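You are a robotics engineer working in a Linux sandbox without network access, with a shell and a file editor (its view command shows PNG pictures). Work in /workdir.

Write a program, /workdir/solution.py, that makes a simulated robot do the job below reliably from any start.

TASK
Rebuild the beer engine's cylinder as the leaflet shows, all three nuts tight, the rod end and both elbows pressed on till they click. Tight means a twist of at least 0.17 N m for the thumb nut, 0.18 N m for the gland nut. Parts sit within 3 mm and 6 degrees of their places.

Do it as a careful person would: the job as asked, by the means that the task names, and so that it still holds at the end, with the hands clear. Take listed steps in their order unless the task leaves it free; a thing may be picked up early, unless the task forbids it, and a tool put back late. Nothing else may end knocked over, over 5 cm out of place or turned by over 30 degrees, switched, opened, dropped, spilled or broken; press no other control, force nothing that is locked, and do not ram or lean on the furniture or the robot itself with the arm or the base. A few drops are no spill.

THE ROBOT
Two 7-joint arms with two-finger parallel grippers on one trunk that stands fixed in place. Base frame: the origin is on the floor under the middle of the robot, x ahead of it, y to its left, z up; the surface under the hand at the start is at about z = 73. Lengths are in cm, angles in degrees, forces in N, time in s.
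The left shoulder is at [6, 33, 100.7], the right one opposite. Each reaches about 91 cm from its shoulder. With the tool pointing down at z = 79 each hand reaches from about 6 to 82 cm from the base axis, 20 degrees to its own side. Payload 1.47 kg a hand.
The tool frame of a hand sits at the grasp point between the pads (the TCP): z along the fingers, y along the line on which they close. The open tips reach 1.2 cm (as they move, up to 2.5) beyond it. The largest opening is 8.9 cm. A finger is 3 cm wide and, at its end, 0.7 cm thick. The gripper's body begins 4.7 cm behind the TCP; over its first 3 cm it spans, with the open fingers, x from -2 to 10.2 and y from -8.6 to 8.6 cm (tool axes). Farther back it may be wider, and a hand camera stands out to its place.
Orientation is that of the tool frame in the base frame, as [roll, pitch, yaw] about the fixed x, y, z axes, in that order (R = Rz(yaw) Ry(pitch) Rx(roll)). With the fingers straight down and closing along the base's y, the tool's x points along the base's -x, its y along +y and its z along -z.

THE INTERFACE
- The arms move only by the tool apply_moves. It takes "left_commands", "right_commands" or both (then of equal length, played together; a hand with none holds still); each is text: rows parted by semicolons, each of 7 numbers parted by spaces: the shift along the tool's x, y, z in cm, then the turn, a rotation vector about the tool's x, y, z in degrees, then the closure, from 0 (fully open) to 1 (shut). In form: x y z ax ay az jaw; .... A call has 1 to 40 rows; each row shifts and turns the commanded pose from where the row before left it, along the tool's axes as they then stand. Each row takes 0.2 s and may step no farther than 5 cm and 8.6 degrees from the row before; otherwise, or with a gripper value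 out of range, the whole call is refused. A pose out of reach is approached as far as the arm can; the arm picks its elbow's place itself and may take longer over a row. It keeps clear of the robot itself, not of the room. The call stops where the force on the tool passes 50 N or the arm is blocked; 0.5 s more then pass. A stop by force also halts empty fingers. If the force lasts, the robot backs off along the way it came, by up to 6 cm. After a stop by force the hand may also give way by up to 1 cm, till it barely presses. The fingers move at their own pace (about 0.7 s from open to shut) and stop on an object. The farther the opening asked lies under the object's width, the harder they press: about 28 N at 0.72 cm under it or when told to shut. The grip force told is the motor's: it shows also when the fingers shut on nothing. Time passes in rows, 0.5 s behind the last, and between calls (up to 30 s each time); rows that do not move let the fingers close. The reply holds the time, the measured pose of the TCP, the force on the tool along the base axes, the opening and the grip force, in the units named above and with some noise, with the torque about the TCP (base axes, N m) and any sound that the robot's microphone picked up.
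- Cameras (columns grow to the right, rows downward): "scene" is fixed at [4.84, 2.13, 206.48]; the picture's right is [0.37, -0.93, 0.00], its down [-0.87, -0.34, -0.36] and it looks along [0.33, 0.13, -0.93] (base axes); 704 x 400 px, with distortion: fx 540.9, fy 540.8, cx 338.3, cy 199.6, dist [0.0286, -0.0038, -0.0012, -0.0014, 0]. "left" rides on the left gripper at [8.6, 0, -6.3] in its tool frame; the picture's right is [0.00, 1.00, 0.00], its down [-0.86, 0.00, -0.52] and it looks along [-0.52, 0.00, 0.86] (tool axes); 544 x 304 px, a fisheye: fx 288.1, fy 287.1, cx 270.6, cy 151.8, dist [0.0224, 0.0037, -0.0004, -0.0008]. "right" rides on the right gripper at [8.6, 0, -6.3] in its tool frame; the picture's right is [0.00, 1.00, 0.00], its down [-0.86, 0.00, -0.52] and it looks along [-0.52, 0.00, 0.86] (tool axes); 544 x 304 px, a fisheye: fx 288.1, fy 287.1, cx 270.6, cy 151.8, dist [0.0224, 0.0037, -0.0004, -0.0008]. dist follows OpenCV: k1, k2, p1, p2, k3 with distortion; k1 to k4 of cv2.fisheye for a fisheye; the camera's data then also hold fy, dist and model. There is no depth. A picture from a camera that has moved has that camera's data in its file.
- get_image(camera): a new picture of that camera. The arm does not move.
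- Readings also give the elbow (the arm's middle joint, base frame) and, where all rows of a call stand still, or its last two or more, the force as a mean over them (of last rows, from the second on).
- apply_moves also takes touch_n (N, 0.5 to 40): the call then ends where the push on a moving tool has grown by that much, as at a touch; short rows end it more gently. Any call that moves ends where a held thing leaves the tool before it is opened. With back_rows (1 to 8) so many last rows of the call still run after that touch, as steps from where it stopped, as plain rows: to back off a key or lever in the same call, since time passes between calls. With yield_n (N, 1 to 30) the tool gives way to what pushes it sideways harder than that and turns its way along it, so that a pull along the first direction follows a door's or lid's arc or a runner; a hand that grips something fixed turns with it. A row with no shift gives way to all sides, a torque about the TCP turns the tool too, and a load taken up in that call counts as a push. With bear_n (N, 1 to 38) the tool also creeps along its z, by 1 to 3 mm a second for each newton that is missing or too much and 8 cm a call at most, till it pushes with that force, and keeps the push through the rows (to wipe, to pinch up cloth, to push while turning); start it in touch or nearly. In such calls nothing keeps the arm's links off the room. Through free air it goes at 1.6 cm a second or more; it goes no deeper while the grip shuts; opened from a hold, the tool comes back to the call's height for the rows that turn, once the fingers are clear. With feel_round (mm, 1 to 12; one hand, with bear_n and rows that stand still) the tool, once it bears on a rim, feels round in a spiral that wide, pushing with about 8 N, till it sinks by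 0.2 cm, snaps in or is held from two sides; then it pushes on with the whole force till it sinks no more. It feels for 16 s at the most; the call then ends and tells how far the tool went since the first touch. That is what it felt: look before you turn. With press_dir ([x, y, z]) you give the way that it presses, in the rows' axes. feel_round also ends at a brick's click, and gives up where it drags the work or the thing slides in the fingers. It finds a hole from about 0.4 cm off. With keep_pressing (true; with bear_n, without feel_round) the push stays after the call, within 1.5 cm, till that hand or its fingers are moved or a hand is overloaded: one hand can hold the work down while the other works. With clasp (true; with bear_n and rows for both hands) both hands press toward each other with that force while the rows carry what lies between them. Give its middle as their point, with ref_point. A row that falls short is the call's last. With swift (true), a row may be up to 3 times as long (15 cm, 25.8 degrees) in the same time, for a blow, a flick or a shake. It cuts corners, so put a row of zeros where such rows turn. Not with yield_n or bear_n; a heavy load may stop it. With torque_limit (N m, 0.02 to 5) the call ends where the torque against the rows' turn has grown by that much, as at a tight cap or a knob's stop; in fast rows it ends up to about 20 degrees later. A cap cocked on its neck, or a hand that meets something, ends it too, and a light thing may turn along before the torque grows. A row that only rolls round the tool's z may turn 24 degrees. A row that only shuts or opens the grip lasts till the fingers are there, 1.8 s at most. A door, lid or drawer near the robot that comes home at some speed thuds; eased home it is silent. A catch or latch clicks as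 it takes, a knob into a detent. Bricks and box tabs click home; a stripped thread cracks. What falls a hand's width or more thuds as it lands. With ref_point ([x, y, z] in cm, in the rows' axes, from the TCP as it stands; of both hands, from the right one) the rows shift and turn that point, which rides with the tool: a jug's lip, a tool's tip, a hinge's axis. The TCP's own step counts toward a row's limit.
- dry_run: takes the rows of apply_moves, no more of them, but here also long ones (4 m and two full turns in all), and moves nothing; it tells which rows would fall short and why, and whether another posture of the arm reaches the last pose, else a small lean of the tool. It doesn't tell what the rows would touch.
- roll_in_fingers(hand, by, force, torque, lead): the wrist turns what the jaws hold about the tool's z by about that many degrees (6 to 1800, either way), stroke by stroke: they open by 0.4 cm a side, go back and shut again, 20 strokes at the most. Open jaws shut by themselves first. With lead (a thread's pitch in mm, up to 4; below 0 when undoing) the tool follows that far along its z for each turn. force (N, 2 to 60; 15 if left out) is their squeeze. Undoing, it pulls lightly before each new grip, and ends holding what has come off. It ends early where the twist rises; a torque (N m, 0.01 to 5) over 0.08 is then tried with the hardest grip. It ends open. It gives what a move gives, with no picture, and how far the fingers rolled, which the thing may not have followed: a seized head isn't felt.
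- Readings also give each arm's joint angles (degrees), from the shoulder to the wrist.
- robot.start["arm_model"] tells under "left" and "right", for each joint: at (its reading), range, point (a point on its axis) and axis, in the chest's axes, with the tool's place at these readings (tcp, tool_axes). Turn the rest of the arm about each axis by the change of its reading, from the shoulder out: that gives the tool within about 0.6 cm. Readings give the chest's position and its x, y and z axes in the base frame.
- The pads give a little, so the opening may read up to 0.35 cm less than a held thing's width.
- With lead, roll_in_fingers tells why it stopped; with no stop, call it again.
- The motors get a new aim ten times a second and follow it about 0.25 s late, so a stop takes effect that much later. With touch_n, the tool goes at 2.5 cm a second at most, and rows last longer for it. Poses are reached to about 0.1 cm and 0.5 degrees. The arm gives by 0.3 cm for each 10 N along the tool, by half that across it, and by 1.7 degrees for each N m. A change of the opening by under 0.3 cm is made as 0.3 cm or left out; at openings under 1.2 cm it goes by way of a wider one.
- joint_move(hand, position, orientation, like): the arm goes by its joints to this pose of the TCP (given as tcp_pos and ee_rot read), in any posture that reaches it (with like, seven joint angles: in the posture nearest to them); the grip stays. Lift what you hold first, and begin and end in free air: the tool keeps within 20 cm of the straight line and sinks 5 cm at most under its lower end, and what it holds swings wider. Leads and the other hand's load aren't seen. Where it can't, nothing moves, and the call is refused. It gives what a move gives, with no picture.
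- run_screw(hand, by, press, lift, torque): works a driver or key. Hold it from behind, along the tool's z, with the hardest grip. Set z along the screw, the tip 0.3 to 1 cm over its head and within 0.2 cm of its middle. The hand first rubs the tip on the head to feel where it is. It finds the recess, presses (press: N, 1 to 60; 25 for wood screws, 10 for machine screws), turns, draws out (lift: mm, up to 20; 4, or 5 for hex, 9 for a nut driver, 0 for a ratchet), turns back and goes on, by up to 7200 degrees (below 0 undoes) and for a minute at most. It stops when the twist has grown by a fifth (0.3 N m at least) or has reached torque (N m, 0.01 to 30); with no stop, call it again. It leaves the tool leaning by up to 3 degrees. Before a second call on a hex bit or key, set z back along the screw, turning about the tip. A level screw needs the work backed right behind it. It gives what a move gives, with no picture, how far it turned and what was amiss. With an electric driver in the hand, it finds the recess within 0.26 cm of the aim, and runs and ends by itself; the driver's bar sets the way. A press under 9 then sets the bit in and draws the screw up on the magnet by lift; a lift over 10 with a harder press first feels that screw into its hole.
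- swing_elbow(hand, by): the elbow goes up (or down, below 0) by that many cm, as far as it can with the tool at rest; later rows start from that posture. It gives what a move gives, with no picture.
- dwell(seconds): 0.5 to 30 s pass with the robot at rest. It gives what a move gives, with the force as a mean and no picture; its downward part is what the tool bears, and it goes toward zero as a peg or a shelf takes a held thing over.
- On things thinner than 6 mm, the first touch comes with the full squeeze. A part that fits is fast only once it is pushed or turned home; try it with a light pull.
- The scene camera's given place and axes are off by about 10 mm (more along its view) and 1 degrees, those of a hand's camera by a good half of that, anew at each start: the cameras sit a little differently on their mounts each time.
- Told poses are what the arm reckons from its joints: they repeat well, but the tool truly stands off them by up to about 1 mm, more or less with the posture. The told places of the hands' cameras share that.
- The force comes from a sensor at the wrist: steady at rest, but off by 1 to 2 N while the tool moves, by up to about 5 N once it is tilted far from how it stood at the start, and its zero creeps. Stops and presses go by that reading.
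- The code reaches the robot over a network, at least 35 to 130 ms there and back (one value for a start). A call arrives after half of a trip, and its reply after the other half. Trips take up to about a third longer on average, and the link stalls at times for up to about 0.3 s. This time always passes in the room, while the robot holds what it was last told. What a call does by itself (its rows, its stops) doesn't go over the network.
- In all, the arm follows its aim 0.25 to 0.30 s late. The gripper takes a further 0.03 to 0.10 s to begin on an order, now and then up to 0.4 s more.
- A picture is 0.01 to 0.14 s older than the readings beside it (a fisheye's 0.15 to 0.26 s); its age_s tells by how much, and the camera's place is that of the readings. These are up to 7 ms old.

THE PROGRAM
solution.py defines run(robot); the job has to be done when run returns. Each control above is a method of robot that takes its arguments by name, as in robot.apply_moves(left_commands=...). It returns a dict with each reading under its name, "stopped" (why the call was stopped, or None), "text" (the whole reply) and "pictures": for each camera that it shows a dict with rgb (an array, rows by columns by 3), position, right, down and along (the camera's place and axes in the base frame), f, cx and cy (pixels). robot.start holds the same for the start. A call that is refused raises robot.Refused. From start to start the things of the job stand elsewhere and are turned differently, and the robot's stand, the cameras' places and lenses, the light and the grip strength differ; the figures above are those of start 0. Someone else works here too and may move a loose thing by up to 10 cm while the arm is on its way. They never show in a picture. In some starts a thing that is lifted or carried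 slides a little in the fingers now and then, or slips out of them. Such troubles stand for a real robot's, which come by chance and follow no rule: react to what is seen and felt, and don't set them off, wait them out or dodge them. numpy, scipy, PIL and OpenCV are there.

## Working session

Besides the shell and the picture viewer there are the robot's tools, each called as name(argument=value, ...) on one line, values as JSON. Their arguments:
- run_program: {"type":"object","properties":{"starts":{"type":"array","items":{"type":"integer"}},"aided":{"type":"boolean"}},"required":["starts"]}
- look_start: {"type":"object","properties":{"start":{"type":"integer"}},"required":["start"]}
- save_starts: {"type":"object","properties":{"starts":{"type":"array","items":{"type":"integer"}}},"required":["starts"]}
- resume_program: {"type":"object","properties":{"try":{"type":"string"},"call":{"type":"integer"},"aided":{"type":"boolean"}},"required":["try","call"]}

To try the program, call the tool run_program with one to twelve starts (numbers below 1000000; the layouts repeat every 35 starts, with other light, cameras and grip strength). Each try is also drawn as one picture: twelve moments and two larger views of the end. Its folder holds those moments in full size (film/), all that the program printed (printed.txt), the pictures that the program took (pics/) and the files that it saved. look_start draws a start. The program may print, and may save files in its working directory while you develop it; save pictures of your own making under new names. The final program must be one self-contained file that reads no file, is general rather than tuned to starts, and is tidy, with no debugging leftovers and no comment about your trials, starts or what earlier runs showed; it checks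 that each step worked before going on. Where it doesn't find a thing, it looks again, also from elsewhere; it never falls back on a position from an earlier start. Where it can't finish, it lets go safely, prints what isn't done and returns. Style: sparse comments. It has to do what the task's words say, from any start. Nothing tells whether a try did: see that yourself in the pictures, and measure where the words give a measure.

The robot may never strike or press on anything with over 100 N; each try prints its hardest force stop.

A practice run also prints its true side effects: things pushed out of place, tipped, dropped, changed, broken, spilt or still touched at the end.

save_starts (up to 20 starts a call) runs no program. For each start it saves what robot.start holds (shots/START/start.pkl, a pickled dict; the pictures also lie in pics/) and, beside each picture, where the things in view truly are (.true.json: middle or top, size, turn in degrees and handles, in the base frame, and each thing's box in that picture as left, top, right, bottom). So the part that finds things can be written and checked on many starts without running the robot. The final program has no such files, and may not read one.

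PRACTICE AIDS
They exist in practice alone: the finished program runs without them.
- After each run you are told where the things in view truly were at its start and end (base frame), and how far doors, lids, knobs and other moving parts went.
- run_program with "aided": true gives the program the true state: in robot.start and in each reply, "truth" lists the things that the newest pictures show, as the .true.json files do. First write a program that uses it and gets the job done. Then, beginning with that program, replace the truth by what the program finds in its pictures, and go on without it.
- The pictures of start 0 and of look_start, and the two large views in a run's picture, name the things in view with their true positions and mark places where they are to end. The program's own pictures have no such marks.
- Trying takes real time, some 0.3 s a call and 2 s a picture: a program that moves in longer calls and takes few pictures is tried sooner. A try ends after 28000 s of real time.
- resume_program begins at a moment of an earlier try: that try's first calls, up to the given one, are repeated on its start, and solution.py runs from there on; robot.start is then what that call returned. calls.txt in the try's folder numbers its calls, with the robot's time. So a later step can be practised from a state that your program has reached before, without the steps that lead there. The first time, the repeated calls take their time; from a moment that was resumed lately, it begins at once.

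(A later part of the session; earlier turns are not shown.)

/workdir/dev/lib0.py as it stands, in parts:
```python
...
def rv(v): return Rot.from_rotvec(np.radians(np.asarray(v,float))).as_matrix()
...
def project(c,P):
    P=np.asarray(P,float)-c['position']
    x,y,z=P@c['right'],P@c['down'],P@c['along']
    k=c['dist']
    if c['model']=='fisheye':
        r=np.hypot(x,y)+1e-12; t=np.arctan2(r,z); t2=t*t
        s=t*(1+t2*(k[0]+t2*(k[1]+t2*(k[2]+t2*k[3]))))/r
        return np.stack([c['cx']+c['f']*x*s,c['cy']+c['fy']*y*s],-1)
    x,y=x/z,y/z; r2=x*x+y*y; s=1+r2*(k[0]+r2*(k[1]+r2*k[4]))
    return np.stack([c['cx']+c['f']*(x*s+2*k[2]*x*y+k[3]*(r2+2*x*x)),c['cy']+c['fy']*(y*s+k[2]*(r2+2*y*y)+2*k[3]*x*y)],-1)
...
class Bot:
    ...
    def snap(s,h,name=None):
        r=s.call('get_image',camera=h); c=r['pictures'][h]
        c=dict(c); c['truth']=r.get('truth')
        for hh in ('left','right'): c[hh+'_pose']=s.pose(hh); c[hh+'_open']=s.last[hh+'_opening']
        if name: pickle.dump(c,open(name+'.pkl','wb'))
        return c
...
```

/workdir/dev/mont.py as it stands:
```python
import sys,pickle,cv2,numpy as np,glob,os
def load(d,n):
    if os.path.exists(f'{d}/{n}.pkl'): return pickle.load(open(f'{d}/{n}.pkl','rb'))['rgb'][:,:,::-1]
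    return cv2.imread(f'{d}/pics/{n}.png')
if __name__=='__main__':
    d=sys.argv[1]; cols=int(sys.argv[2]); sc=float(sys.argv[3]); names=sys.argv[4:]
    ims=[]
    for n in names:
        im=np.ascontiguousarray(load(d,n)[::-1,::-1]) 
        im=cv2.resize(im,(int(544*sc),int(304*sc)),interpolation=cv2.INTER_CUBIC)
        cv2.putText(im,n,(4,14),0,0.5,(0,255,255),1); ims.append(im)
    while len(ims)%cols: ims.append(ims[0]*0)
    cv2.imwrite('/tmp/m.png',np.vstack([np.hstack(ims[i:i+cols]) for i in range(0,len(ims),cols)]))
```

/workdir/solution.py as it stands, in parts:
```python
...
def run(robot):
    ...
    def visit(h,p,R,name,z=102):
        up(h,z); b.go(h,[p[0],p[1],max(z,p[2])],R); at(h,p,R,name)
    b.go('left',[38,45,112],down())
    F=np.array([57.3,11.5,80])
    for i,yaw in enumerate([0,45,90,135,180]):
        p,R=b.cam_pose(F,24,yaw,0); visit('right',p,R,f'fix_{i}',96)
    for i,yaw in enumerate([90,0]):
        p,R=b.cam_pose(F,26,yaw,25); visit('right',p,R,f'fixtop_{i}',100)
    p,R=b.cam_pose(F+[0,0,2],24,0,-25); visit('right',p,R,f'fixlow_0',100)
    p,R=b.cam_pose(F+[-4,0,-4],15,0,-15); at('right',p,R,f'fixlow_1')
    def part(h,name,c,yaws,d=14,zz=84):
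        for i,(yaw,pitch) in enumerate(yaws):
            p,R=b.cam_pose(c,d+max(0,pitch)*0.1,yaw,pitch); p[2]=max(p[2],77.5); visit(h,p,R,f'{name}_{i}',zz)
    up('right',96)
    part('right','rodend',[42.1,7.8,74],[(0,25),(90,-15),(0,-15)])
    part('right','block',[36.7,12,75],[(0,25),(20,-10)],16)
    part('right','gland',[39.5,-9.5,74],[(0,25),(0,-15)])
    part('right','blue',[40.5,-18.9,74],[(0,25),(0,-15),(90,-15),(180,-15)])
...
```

View /tmp/m1.png

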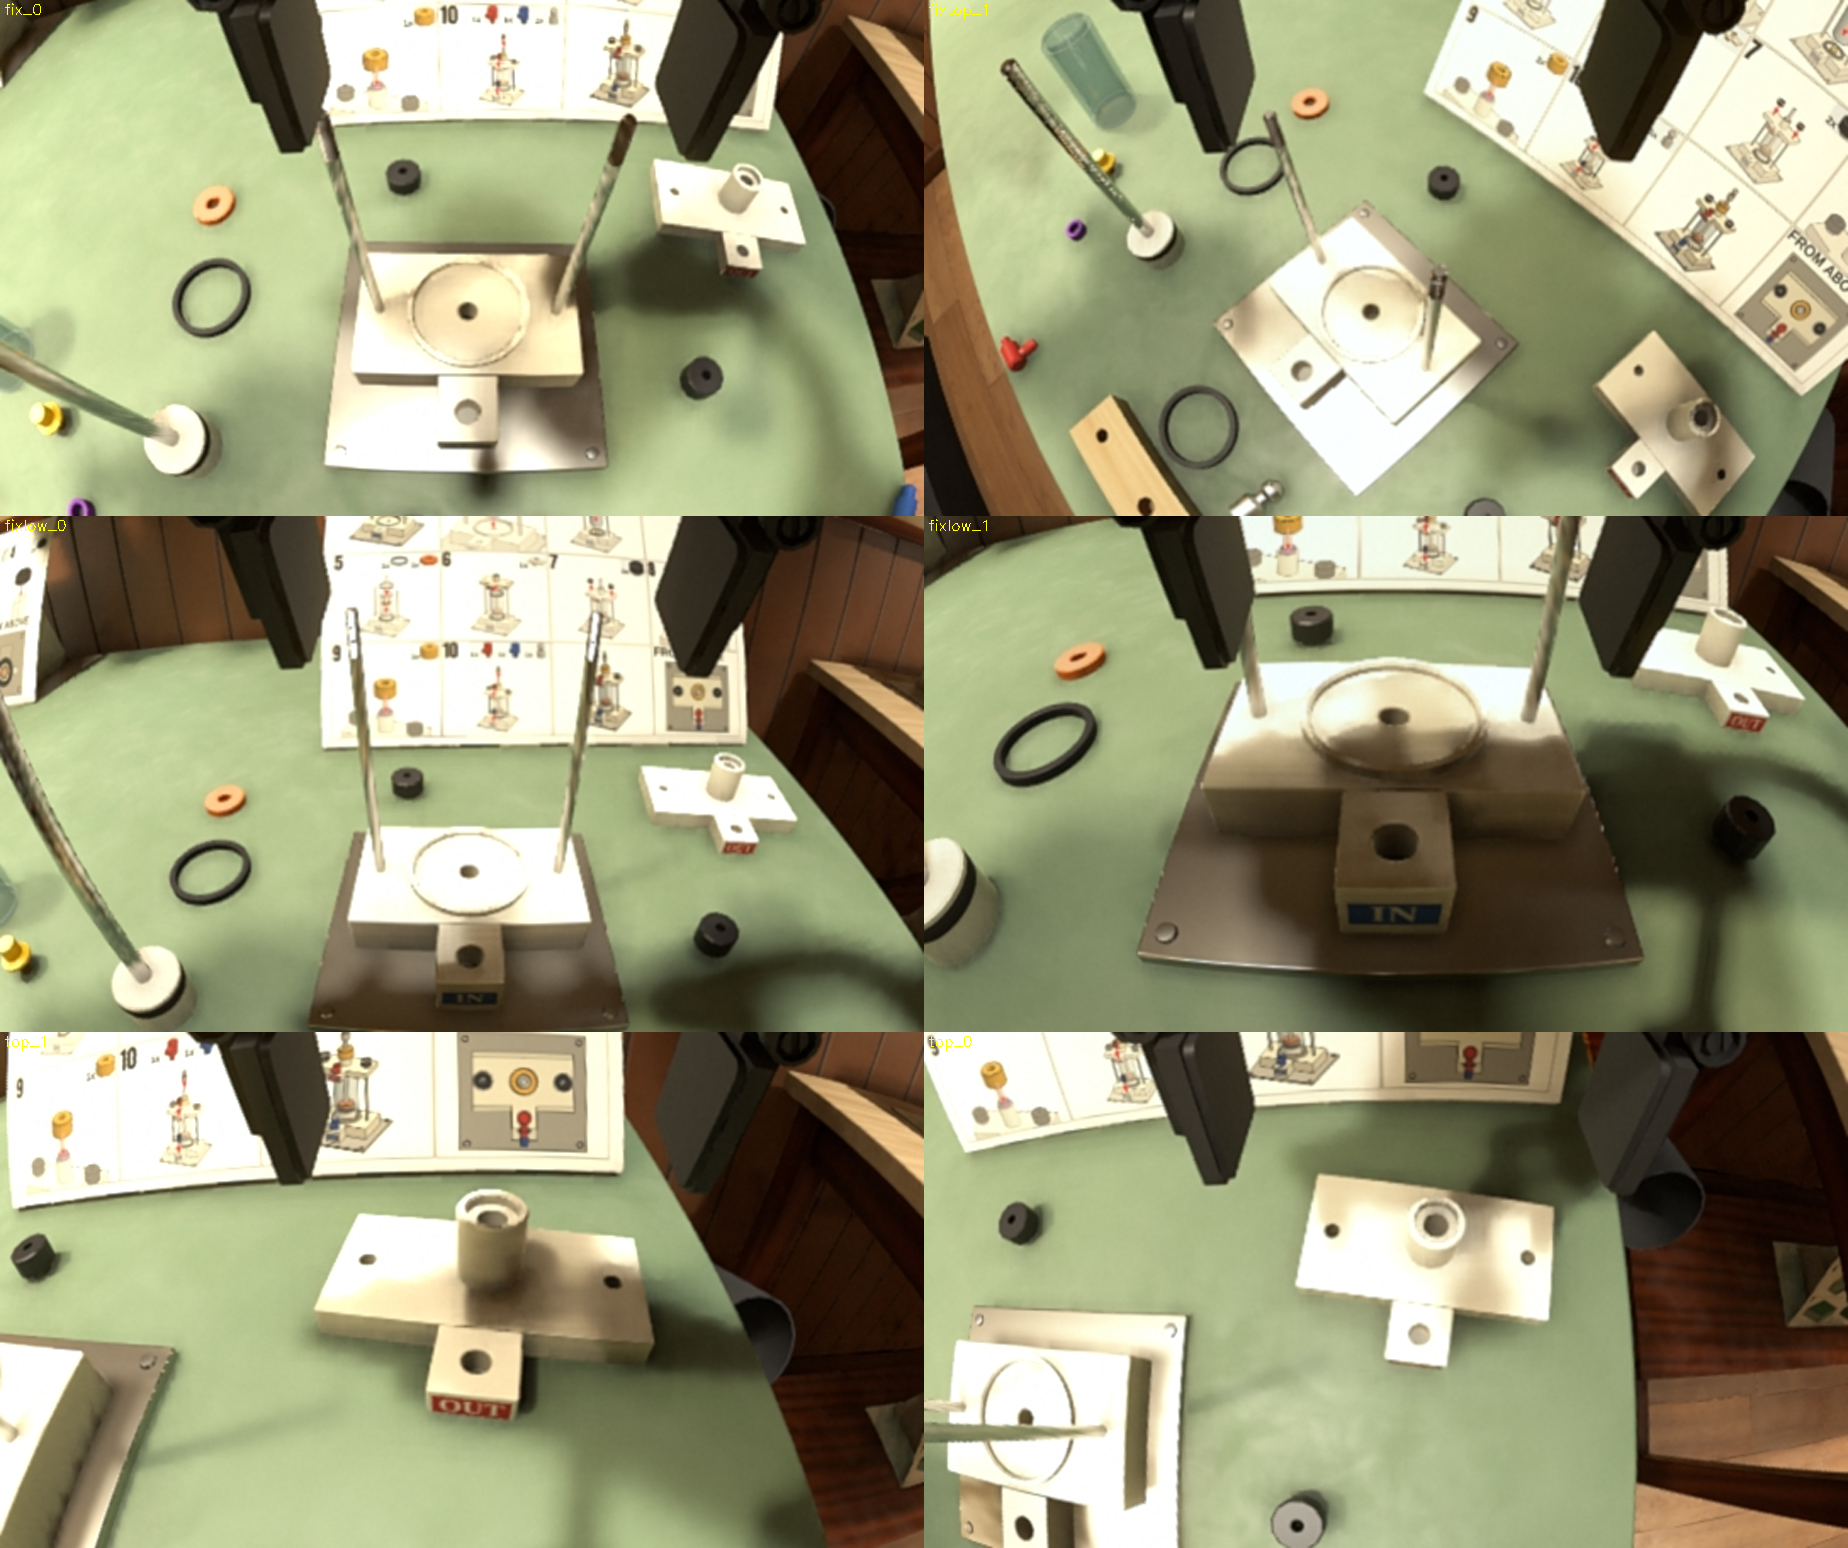

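View /tmp/m.png

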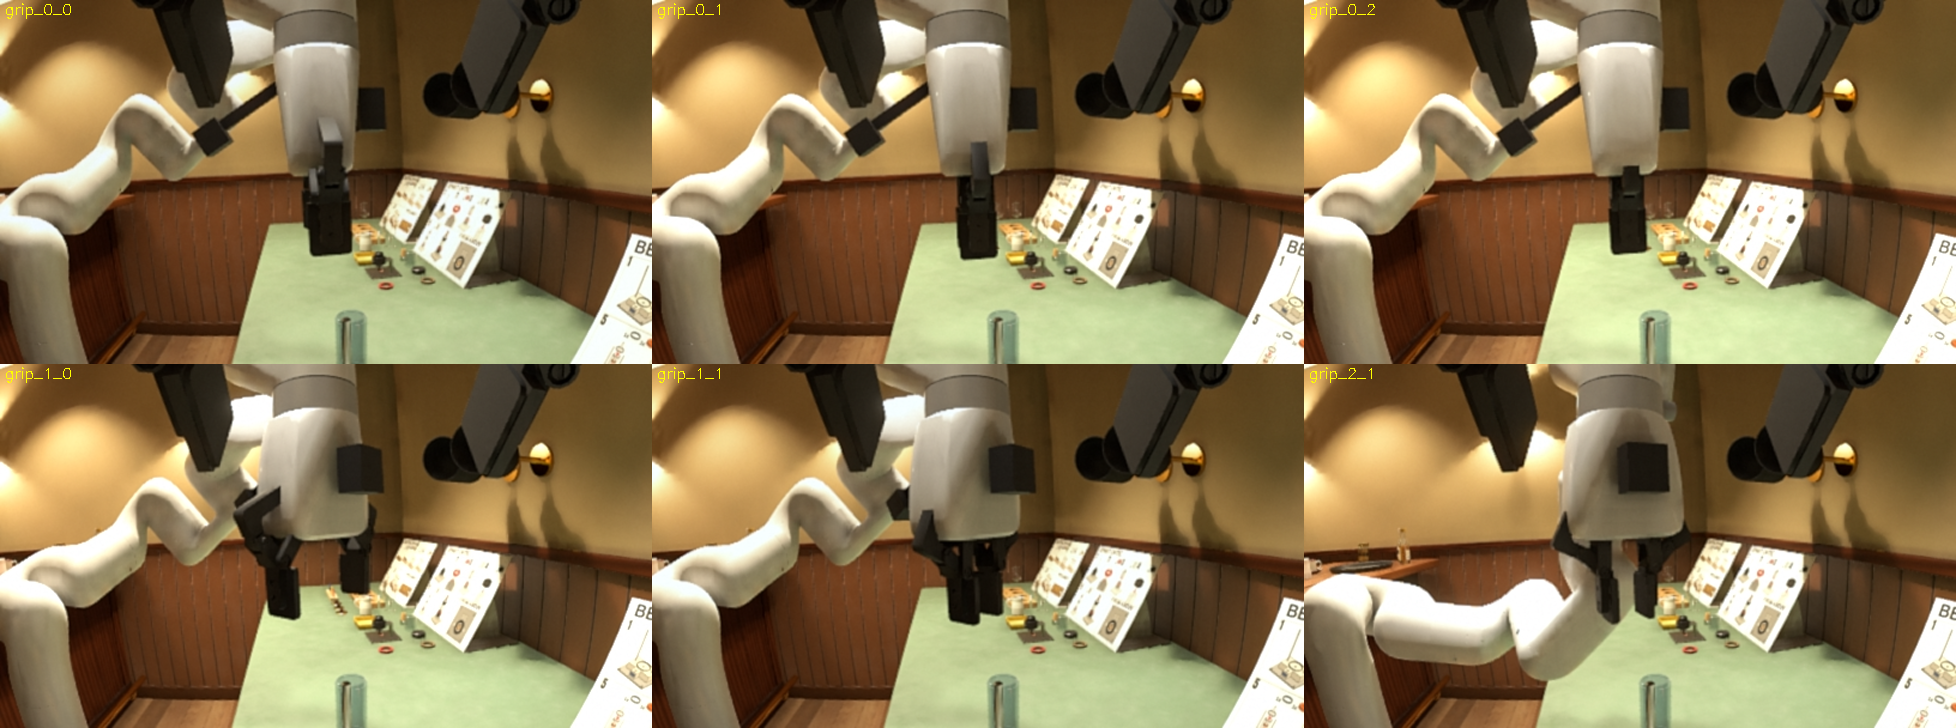

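```bash
cd /workdir; cat > dev/crop.py <<'E'
import sys,pickle,cv2,numpy as np
sys.path.insert(0,'/workdir/dev')
from mont import load
d=sys.argv[1]; cols=int(sys.argv[2]); w=int(sys.argv[3]); sc=float(sys.argv[4]); ims=[]
for n in sys.argv[5:]:
    n,*c=n.split(':'); cx,cy=(int(c[0]),int(c[1])) if c else (265,152)
    im=load(d,n); im=cv2.getRectSubPix(np.ascontiguousarray(im),(w,w),(cx,cy))[::-1,::-1]
    im=cv2.resize(im,None,fx=sc,fy=sc,interpolation=cv2.INTER_CUBIC); cv2.putText(im,n,(4,14),0,0.5,(0,255,255),1); ims.append(im)
while len(ims)%cols: ims.append(ims[0]*0)
cv2.imwrite('/tmp/m.png',np.vstack([np.hstack(ims[i:i+cols]) for i in range(0,len(ims),cols)]))
E
python3 dev/crop.py runs/005_start0 5 130 3 rodend_0 rodend_2 gland_0 gland_1 blue_0 blue_1 red_0 thumb_0 thumb_1 rodseal_0 rodseal_1 valve_0 valve_1 piston_0 pistontop_0; cp /tmp/m.png /tmp/m1.png; python3 dev/mont.py runs/005_start0 3 1.2 block_0 block_1 ring_0 barrel_0 barrel_1 flap_0
```

```text
(no output)
```

View /tmp/m1.png

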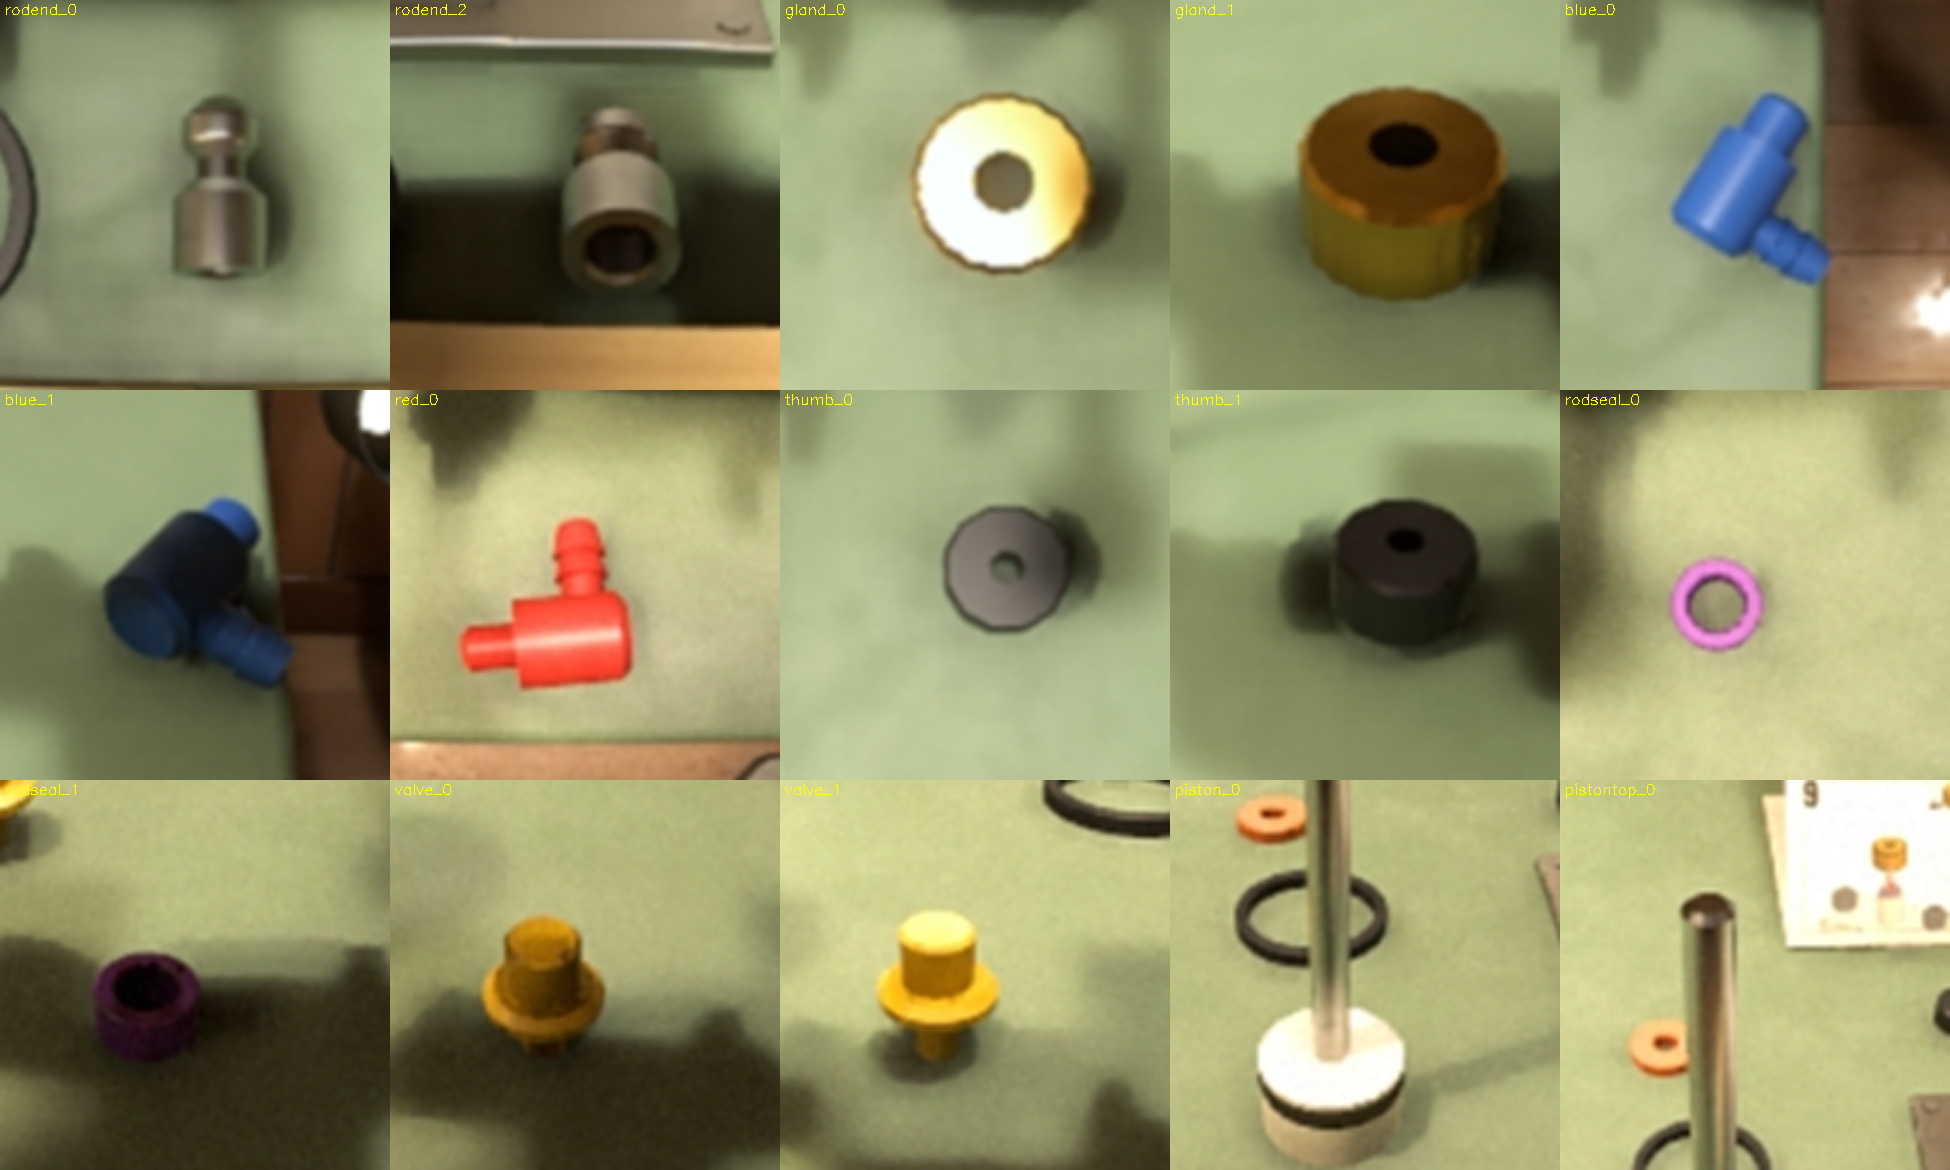

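View /tmp/m.png

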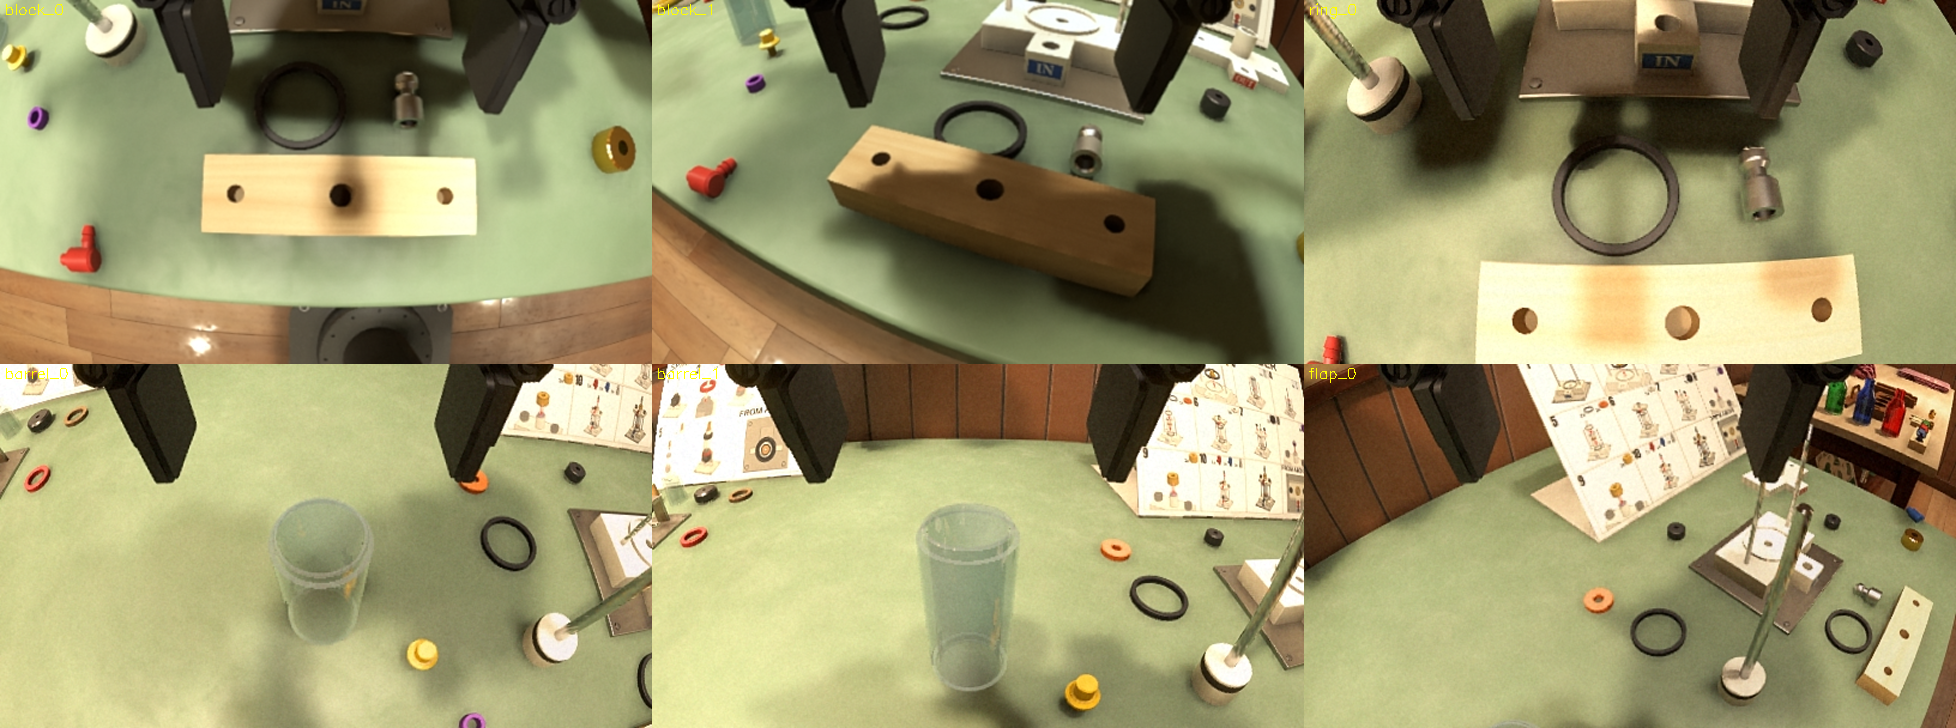

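```bash
cd /workdir; python3 - <<'E'
import sys; sys.path.insert(0,'dev')
from lib0 import *
import json
ims=[]
xs=np.arange(110,15,-0.4); ys=np.arange(90,-75,-0.4)
X,Y=np.meshgrid(xs,ys,indexing='ij'); P=np.stack([X,Y,X*0+74],-1)
for s in range(35):
    d=pickle.load(open(f'shots/{s}/start.pkl','rb'))
    acc=np.zeros(P.shape,np.uint8); best=np.full(X.shape,1e9)
    for h in ('scene','left','right'):
        c=d['pictures'][h]; uv=project(c,P).astype(np.float32)
        im=cv2.remap(c['rgb'],uv[...,0],uv[...,1],cv2.INTER_LINEAR)
        H,W=c['rgb'].shape[:2]
        ok=(uv[...,0]>0)&(uv[...,0]<W-1)&(uv[...,1]>0)&(uv[...,1]<H-1)
        if h!='scene': ok&=~((uv[...,1]>200)&(abs(abs(uv[...,0]-270)-140)<60))
        dd=np.linalg.norm(P-c['position'],axis=-1)+(1000 if h=='scene' else 0)
        m=ok&(dd<best); acc[m]=im[m]; best[m]=dd[m]
    acc=np.ascontiguousarray(acc[:,:,::-1]); cv2.putText(acc,str(s),(4,20),0,0.7,(0,255,255),2); ims.append(acc)
ims.append(ims[0]*0)
cv2.imwrite('/tmp/m.png',np.vstack([np.hstack(ims[i:i+5]) for i in range(0,35,5)]))
E
```

```text
(no output)
```

View /tmp/m.png

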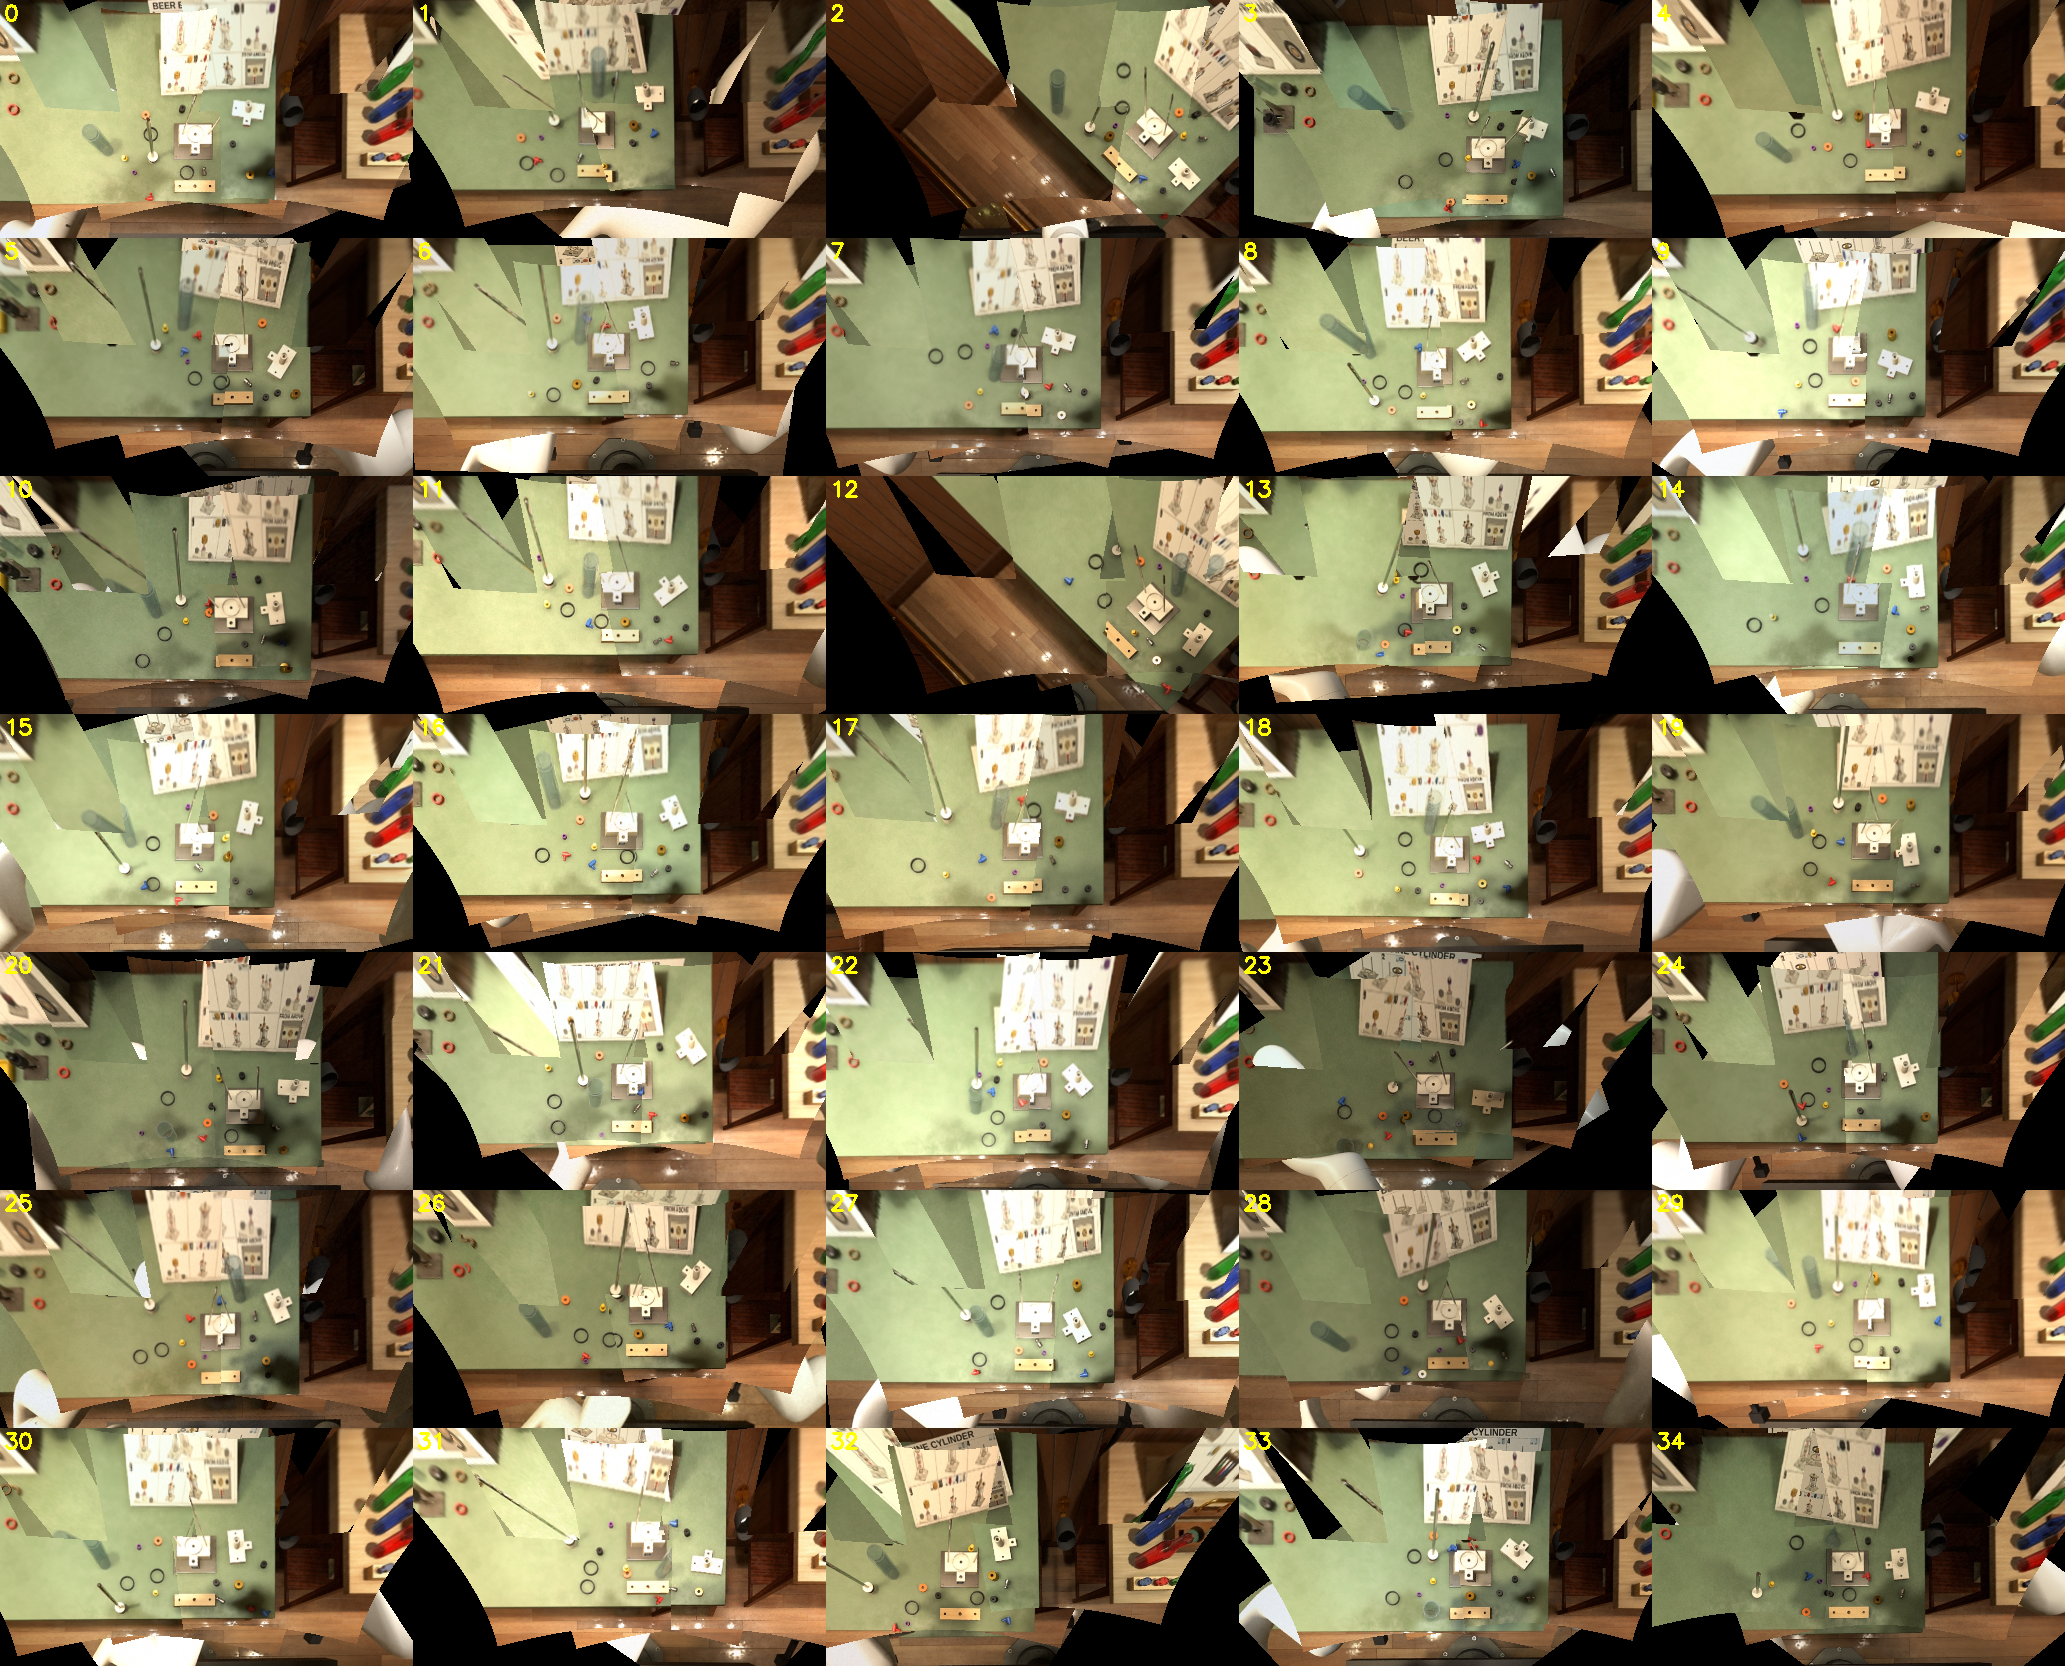

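```bash
cd /workdir; cat > dev/meas1.py <<'E'
import sys; sys.path.insert(0,'/workdir/dev')
from lib0 import *
from scipy.optimize import least_squares
D='/workdir/runs/005_start0/'
L=lambda n: pickle.load(open(D+n+'.pkl','rb'))
def px(u,v,col,row,sc=1.7):  # montage -> picture
    W,H=int(544*sc),int(304*sc)
    return np.array([543-((u-col*W+.5)*544/W-.5),303-((v-row*H+.5)*304/H-.5)])
obs={
'fix_0':(0,0,dict(hole=(467,311),port=(468,411),rl=(323,117),rr=(630,120),bl=(380,312),br=(560,312),pfl=(326,465),pfr=(606,465),cfl=(354,374),cfr=(583,374),cbl=(358,254),tl=(439,443),tr=(497,443),thl=(674,191),thr=(784,210),tport=(742,250),boss=(746,175))),
'fixtop_1':(1,0,dict(hole=(1370,311),port=(1301,371),rl=(1271,118),rr=(1439,270),bl=(1320,260),br=(1428,369),pfl=(1213,324),pfr=(1357,495),pbl=(1366,201),pbr=(1518,343),cfr=(1396,423),cbr=(1481,340),thl=(1638,370),thr=(1721,474),tport=(1638,468),boss=(1701,417))),
'fixlow_0':(0,1,dict(hole=(469,872),port=(469,956),rl=(351,609),rr=(597,614),bl=(378,870),br=(560,870),cfl=(349,921),cfr=(590,923),cbl=(361,828),cbr=(575,828),thl=(663,789),thr=(778,804),tport=(737,829),boss=(730,762))),
'fixlow_1':(1,1,dict(hole=(1394,716),port=(1395,842),bl=(1259,716),br=(1529,719),pfl=(1140,955),pfr=(1642,958),cfl=(1201,783),cfr=(1585,787),tl=(1335,885),tr=(1455,886))),
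'top_1':(0,2,dict(thl=(367,1260),thr=(612,1282),tport=(476,1362),boss=(493,1208),pbr=(175,1349),cbr=(83,1353),Tfl=(315,1306),Tfr=(655,1340),Tbl=(358,1215),Tbr=(634,1236),Ttl=(426,1391),Ttr=(520,1399))),
'top_0':(1,2,dict(thl=(1332,1231),thr=(1528,1258),tport=(1419,1334),boss=(1439,1221),pbr=(1187,1317),Tfl=(1296,1286),Tfr=(1549,1319),Tbl=(1318,1175),Tbr=(1554,1206),Ttl=(1385,1360),Ttr=(1446,1365),hole=(1026,1418),port=(1024,1528),br=(1103,1430))),
}
names=sorted({k for o in obs.values() for k in o[2]})
C={n:L(n) for n in obs}
def corr(c,x):
    c=dict(c); A=np.stack([c['right'],c['down'],c['along']],1)
    c['position']=c['position']+A@x[:3]; A=A@rv(x[3:6]); c['right'],c['down'],c['along']=A.T; return c
def res(x):
    r=[x[:6]*0.3]
    for n,(col,row,o) in obs.items():
        c=corr(C[n],x)
        for k,uv in o.items():
            i=names.index(k); r.append(project(c,x[6+3*i:9+3*i])-px(*uv,col,row))
    return np.concatenate(r)
x0=np.r_[np.zeros(6),np.tile([57,5,77],len(names))]
s=least_squares(res,x0,loss='soft_l1'); print(s.x[:6].round(2),np.std(s.fun))
for i,k in enumerate(names): print(k,s.x[6+3*i:9+3*i].round(2))
E
python3 dev/meas1.py
```

```text
[ 0.73 -0.38 -0.86 -0.08 -0.31 -0.53] 0.6773991945116643
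Tbl [69.61 -2.76 74.26]
Tbr [ 68.08 -15.27  74.43]
Tfl [63.46 -2.13 74.54]
Tfr [ 61.98 -14.47  74.46]
Ttl [59.95 -6.45 74.4 ]
Ttr [59.75 -9.38 74.27]
bl [55.77 16.92 76.02]
boss [65.86 -8.66 77.21]
br [55.86  6.77 76.03]
cbl [59.68 18.63 75.86]
cbr [59.45  5.42 76.16]
cfl [51.88 17.95 76.34]
cfr [52.17  5.66 75.97]
hole [55.87 11.92 75.97]
pbl [60.56 17.43 77.78]
pbr [62.06  3.91 73.34]
pfl [47.24 19.76 73.38]
pfr [47.29  3.99 73.27]
port [50.04 11.92 76.04]
rl [55.83 16.83 90.59]
rr [55.86  6.9  90.62]
thl [66.43 -3.67 74.23]
thr [ 65.16 -13.61  74.28]
tl [48.33 13.44 76.38]
tport [61.24 -8.05 74.26]
tr [48.35 10.43 76.35]
```

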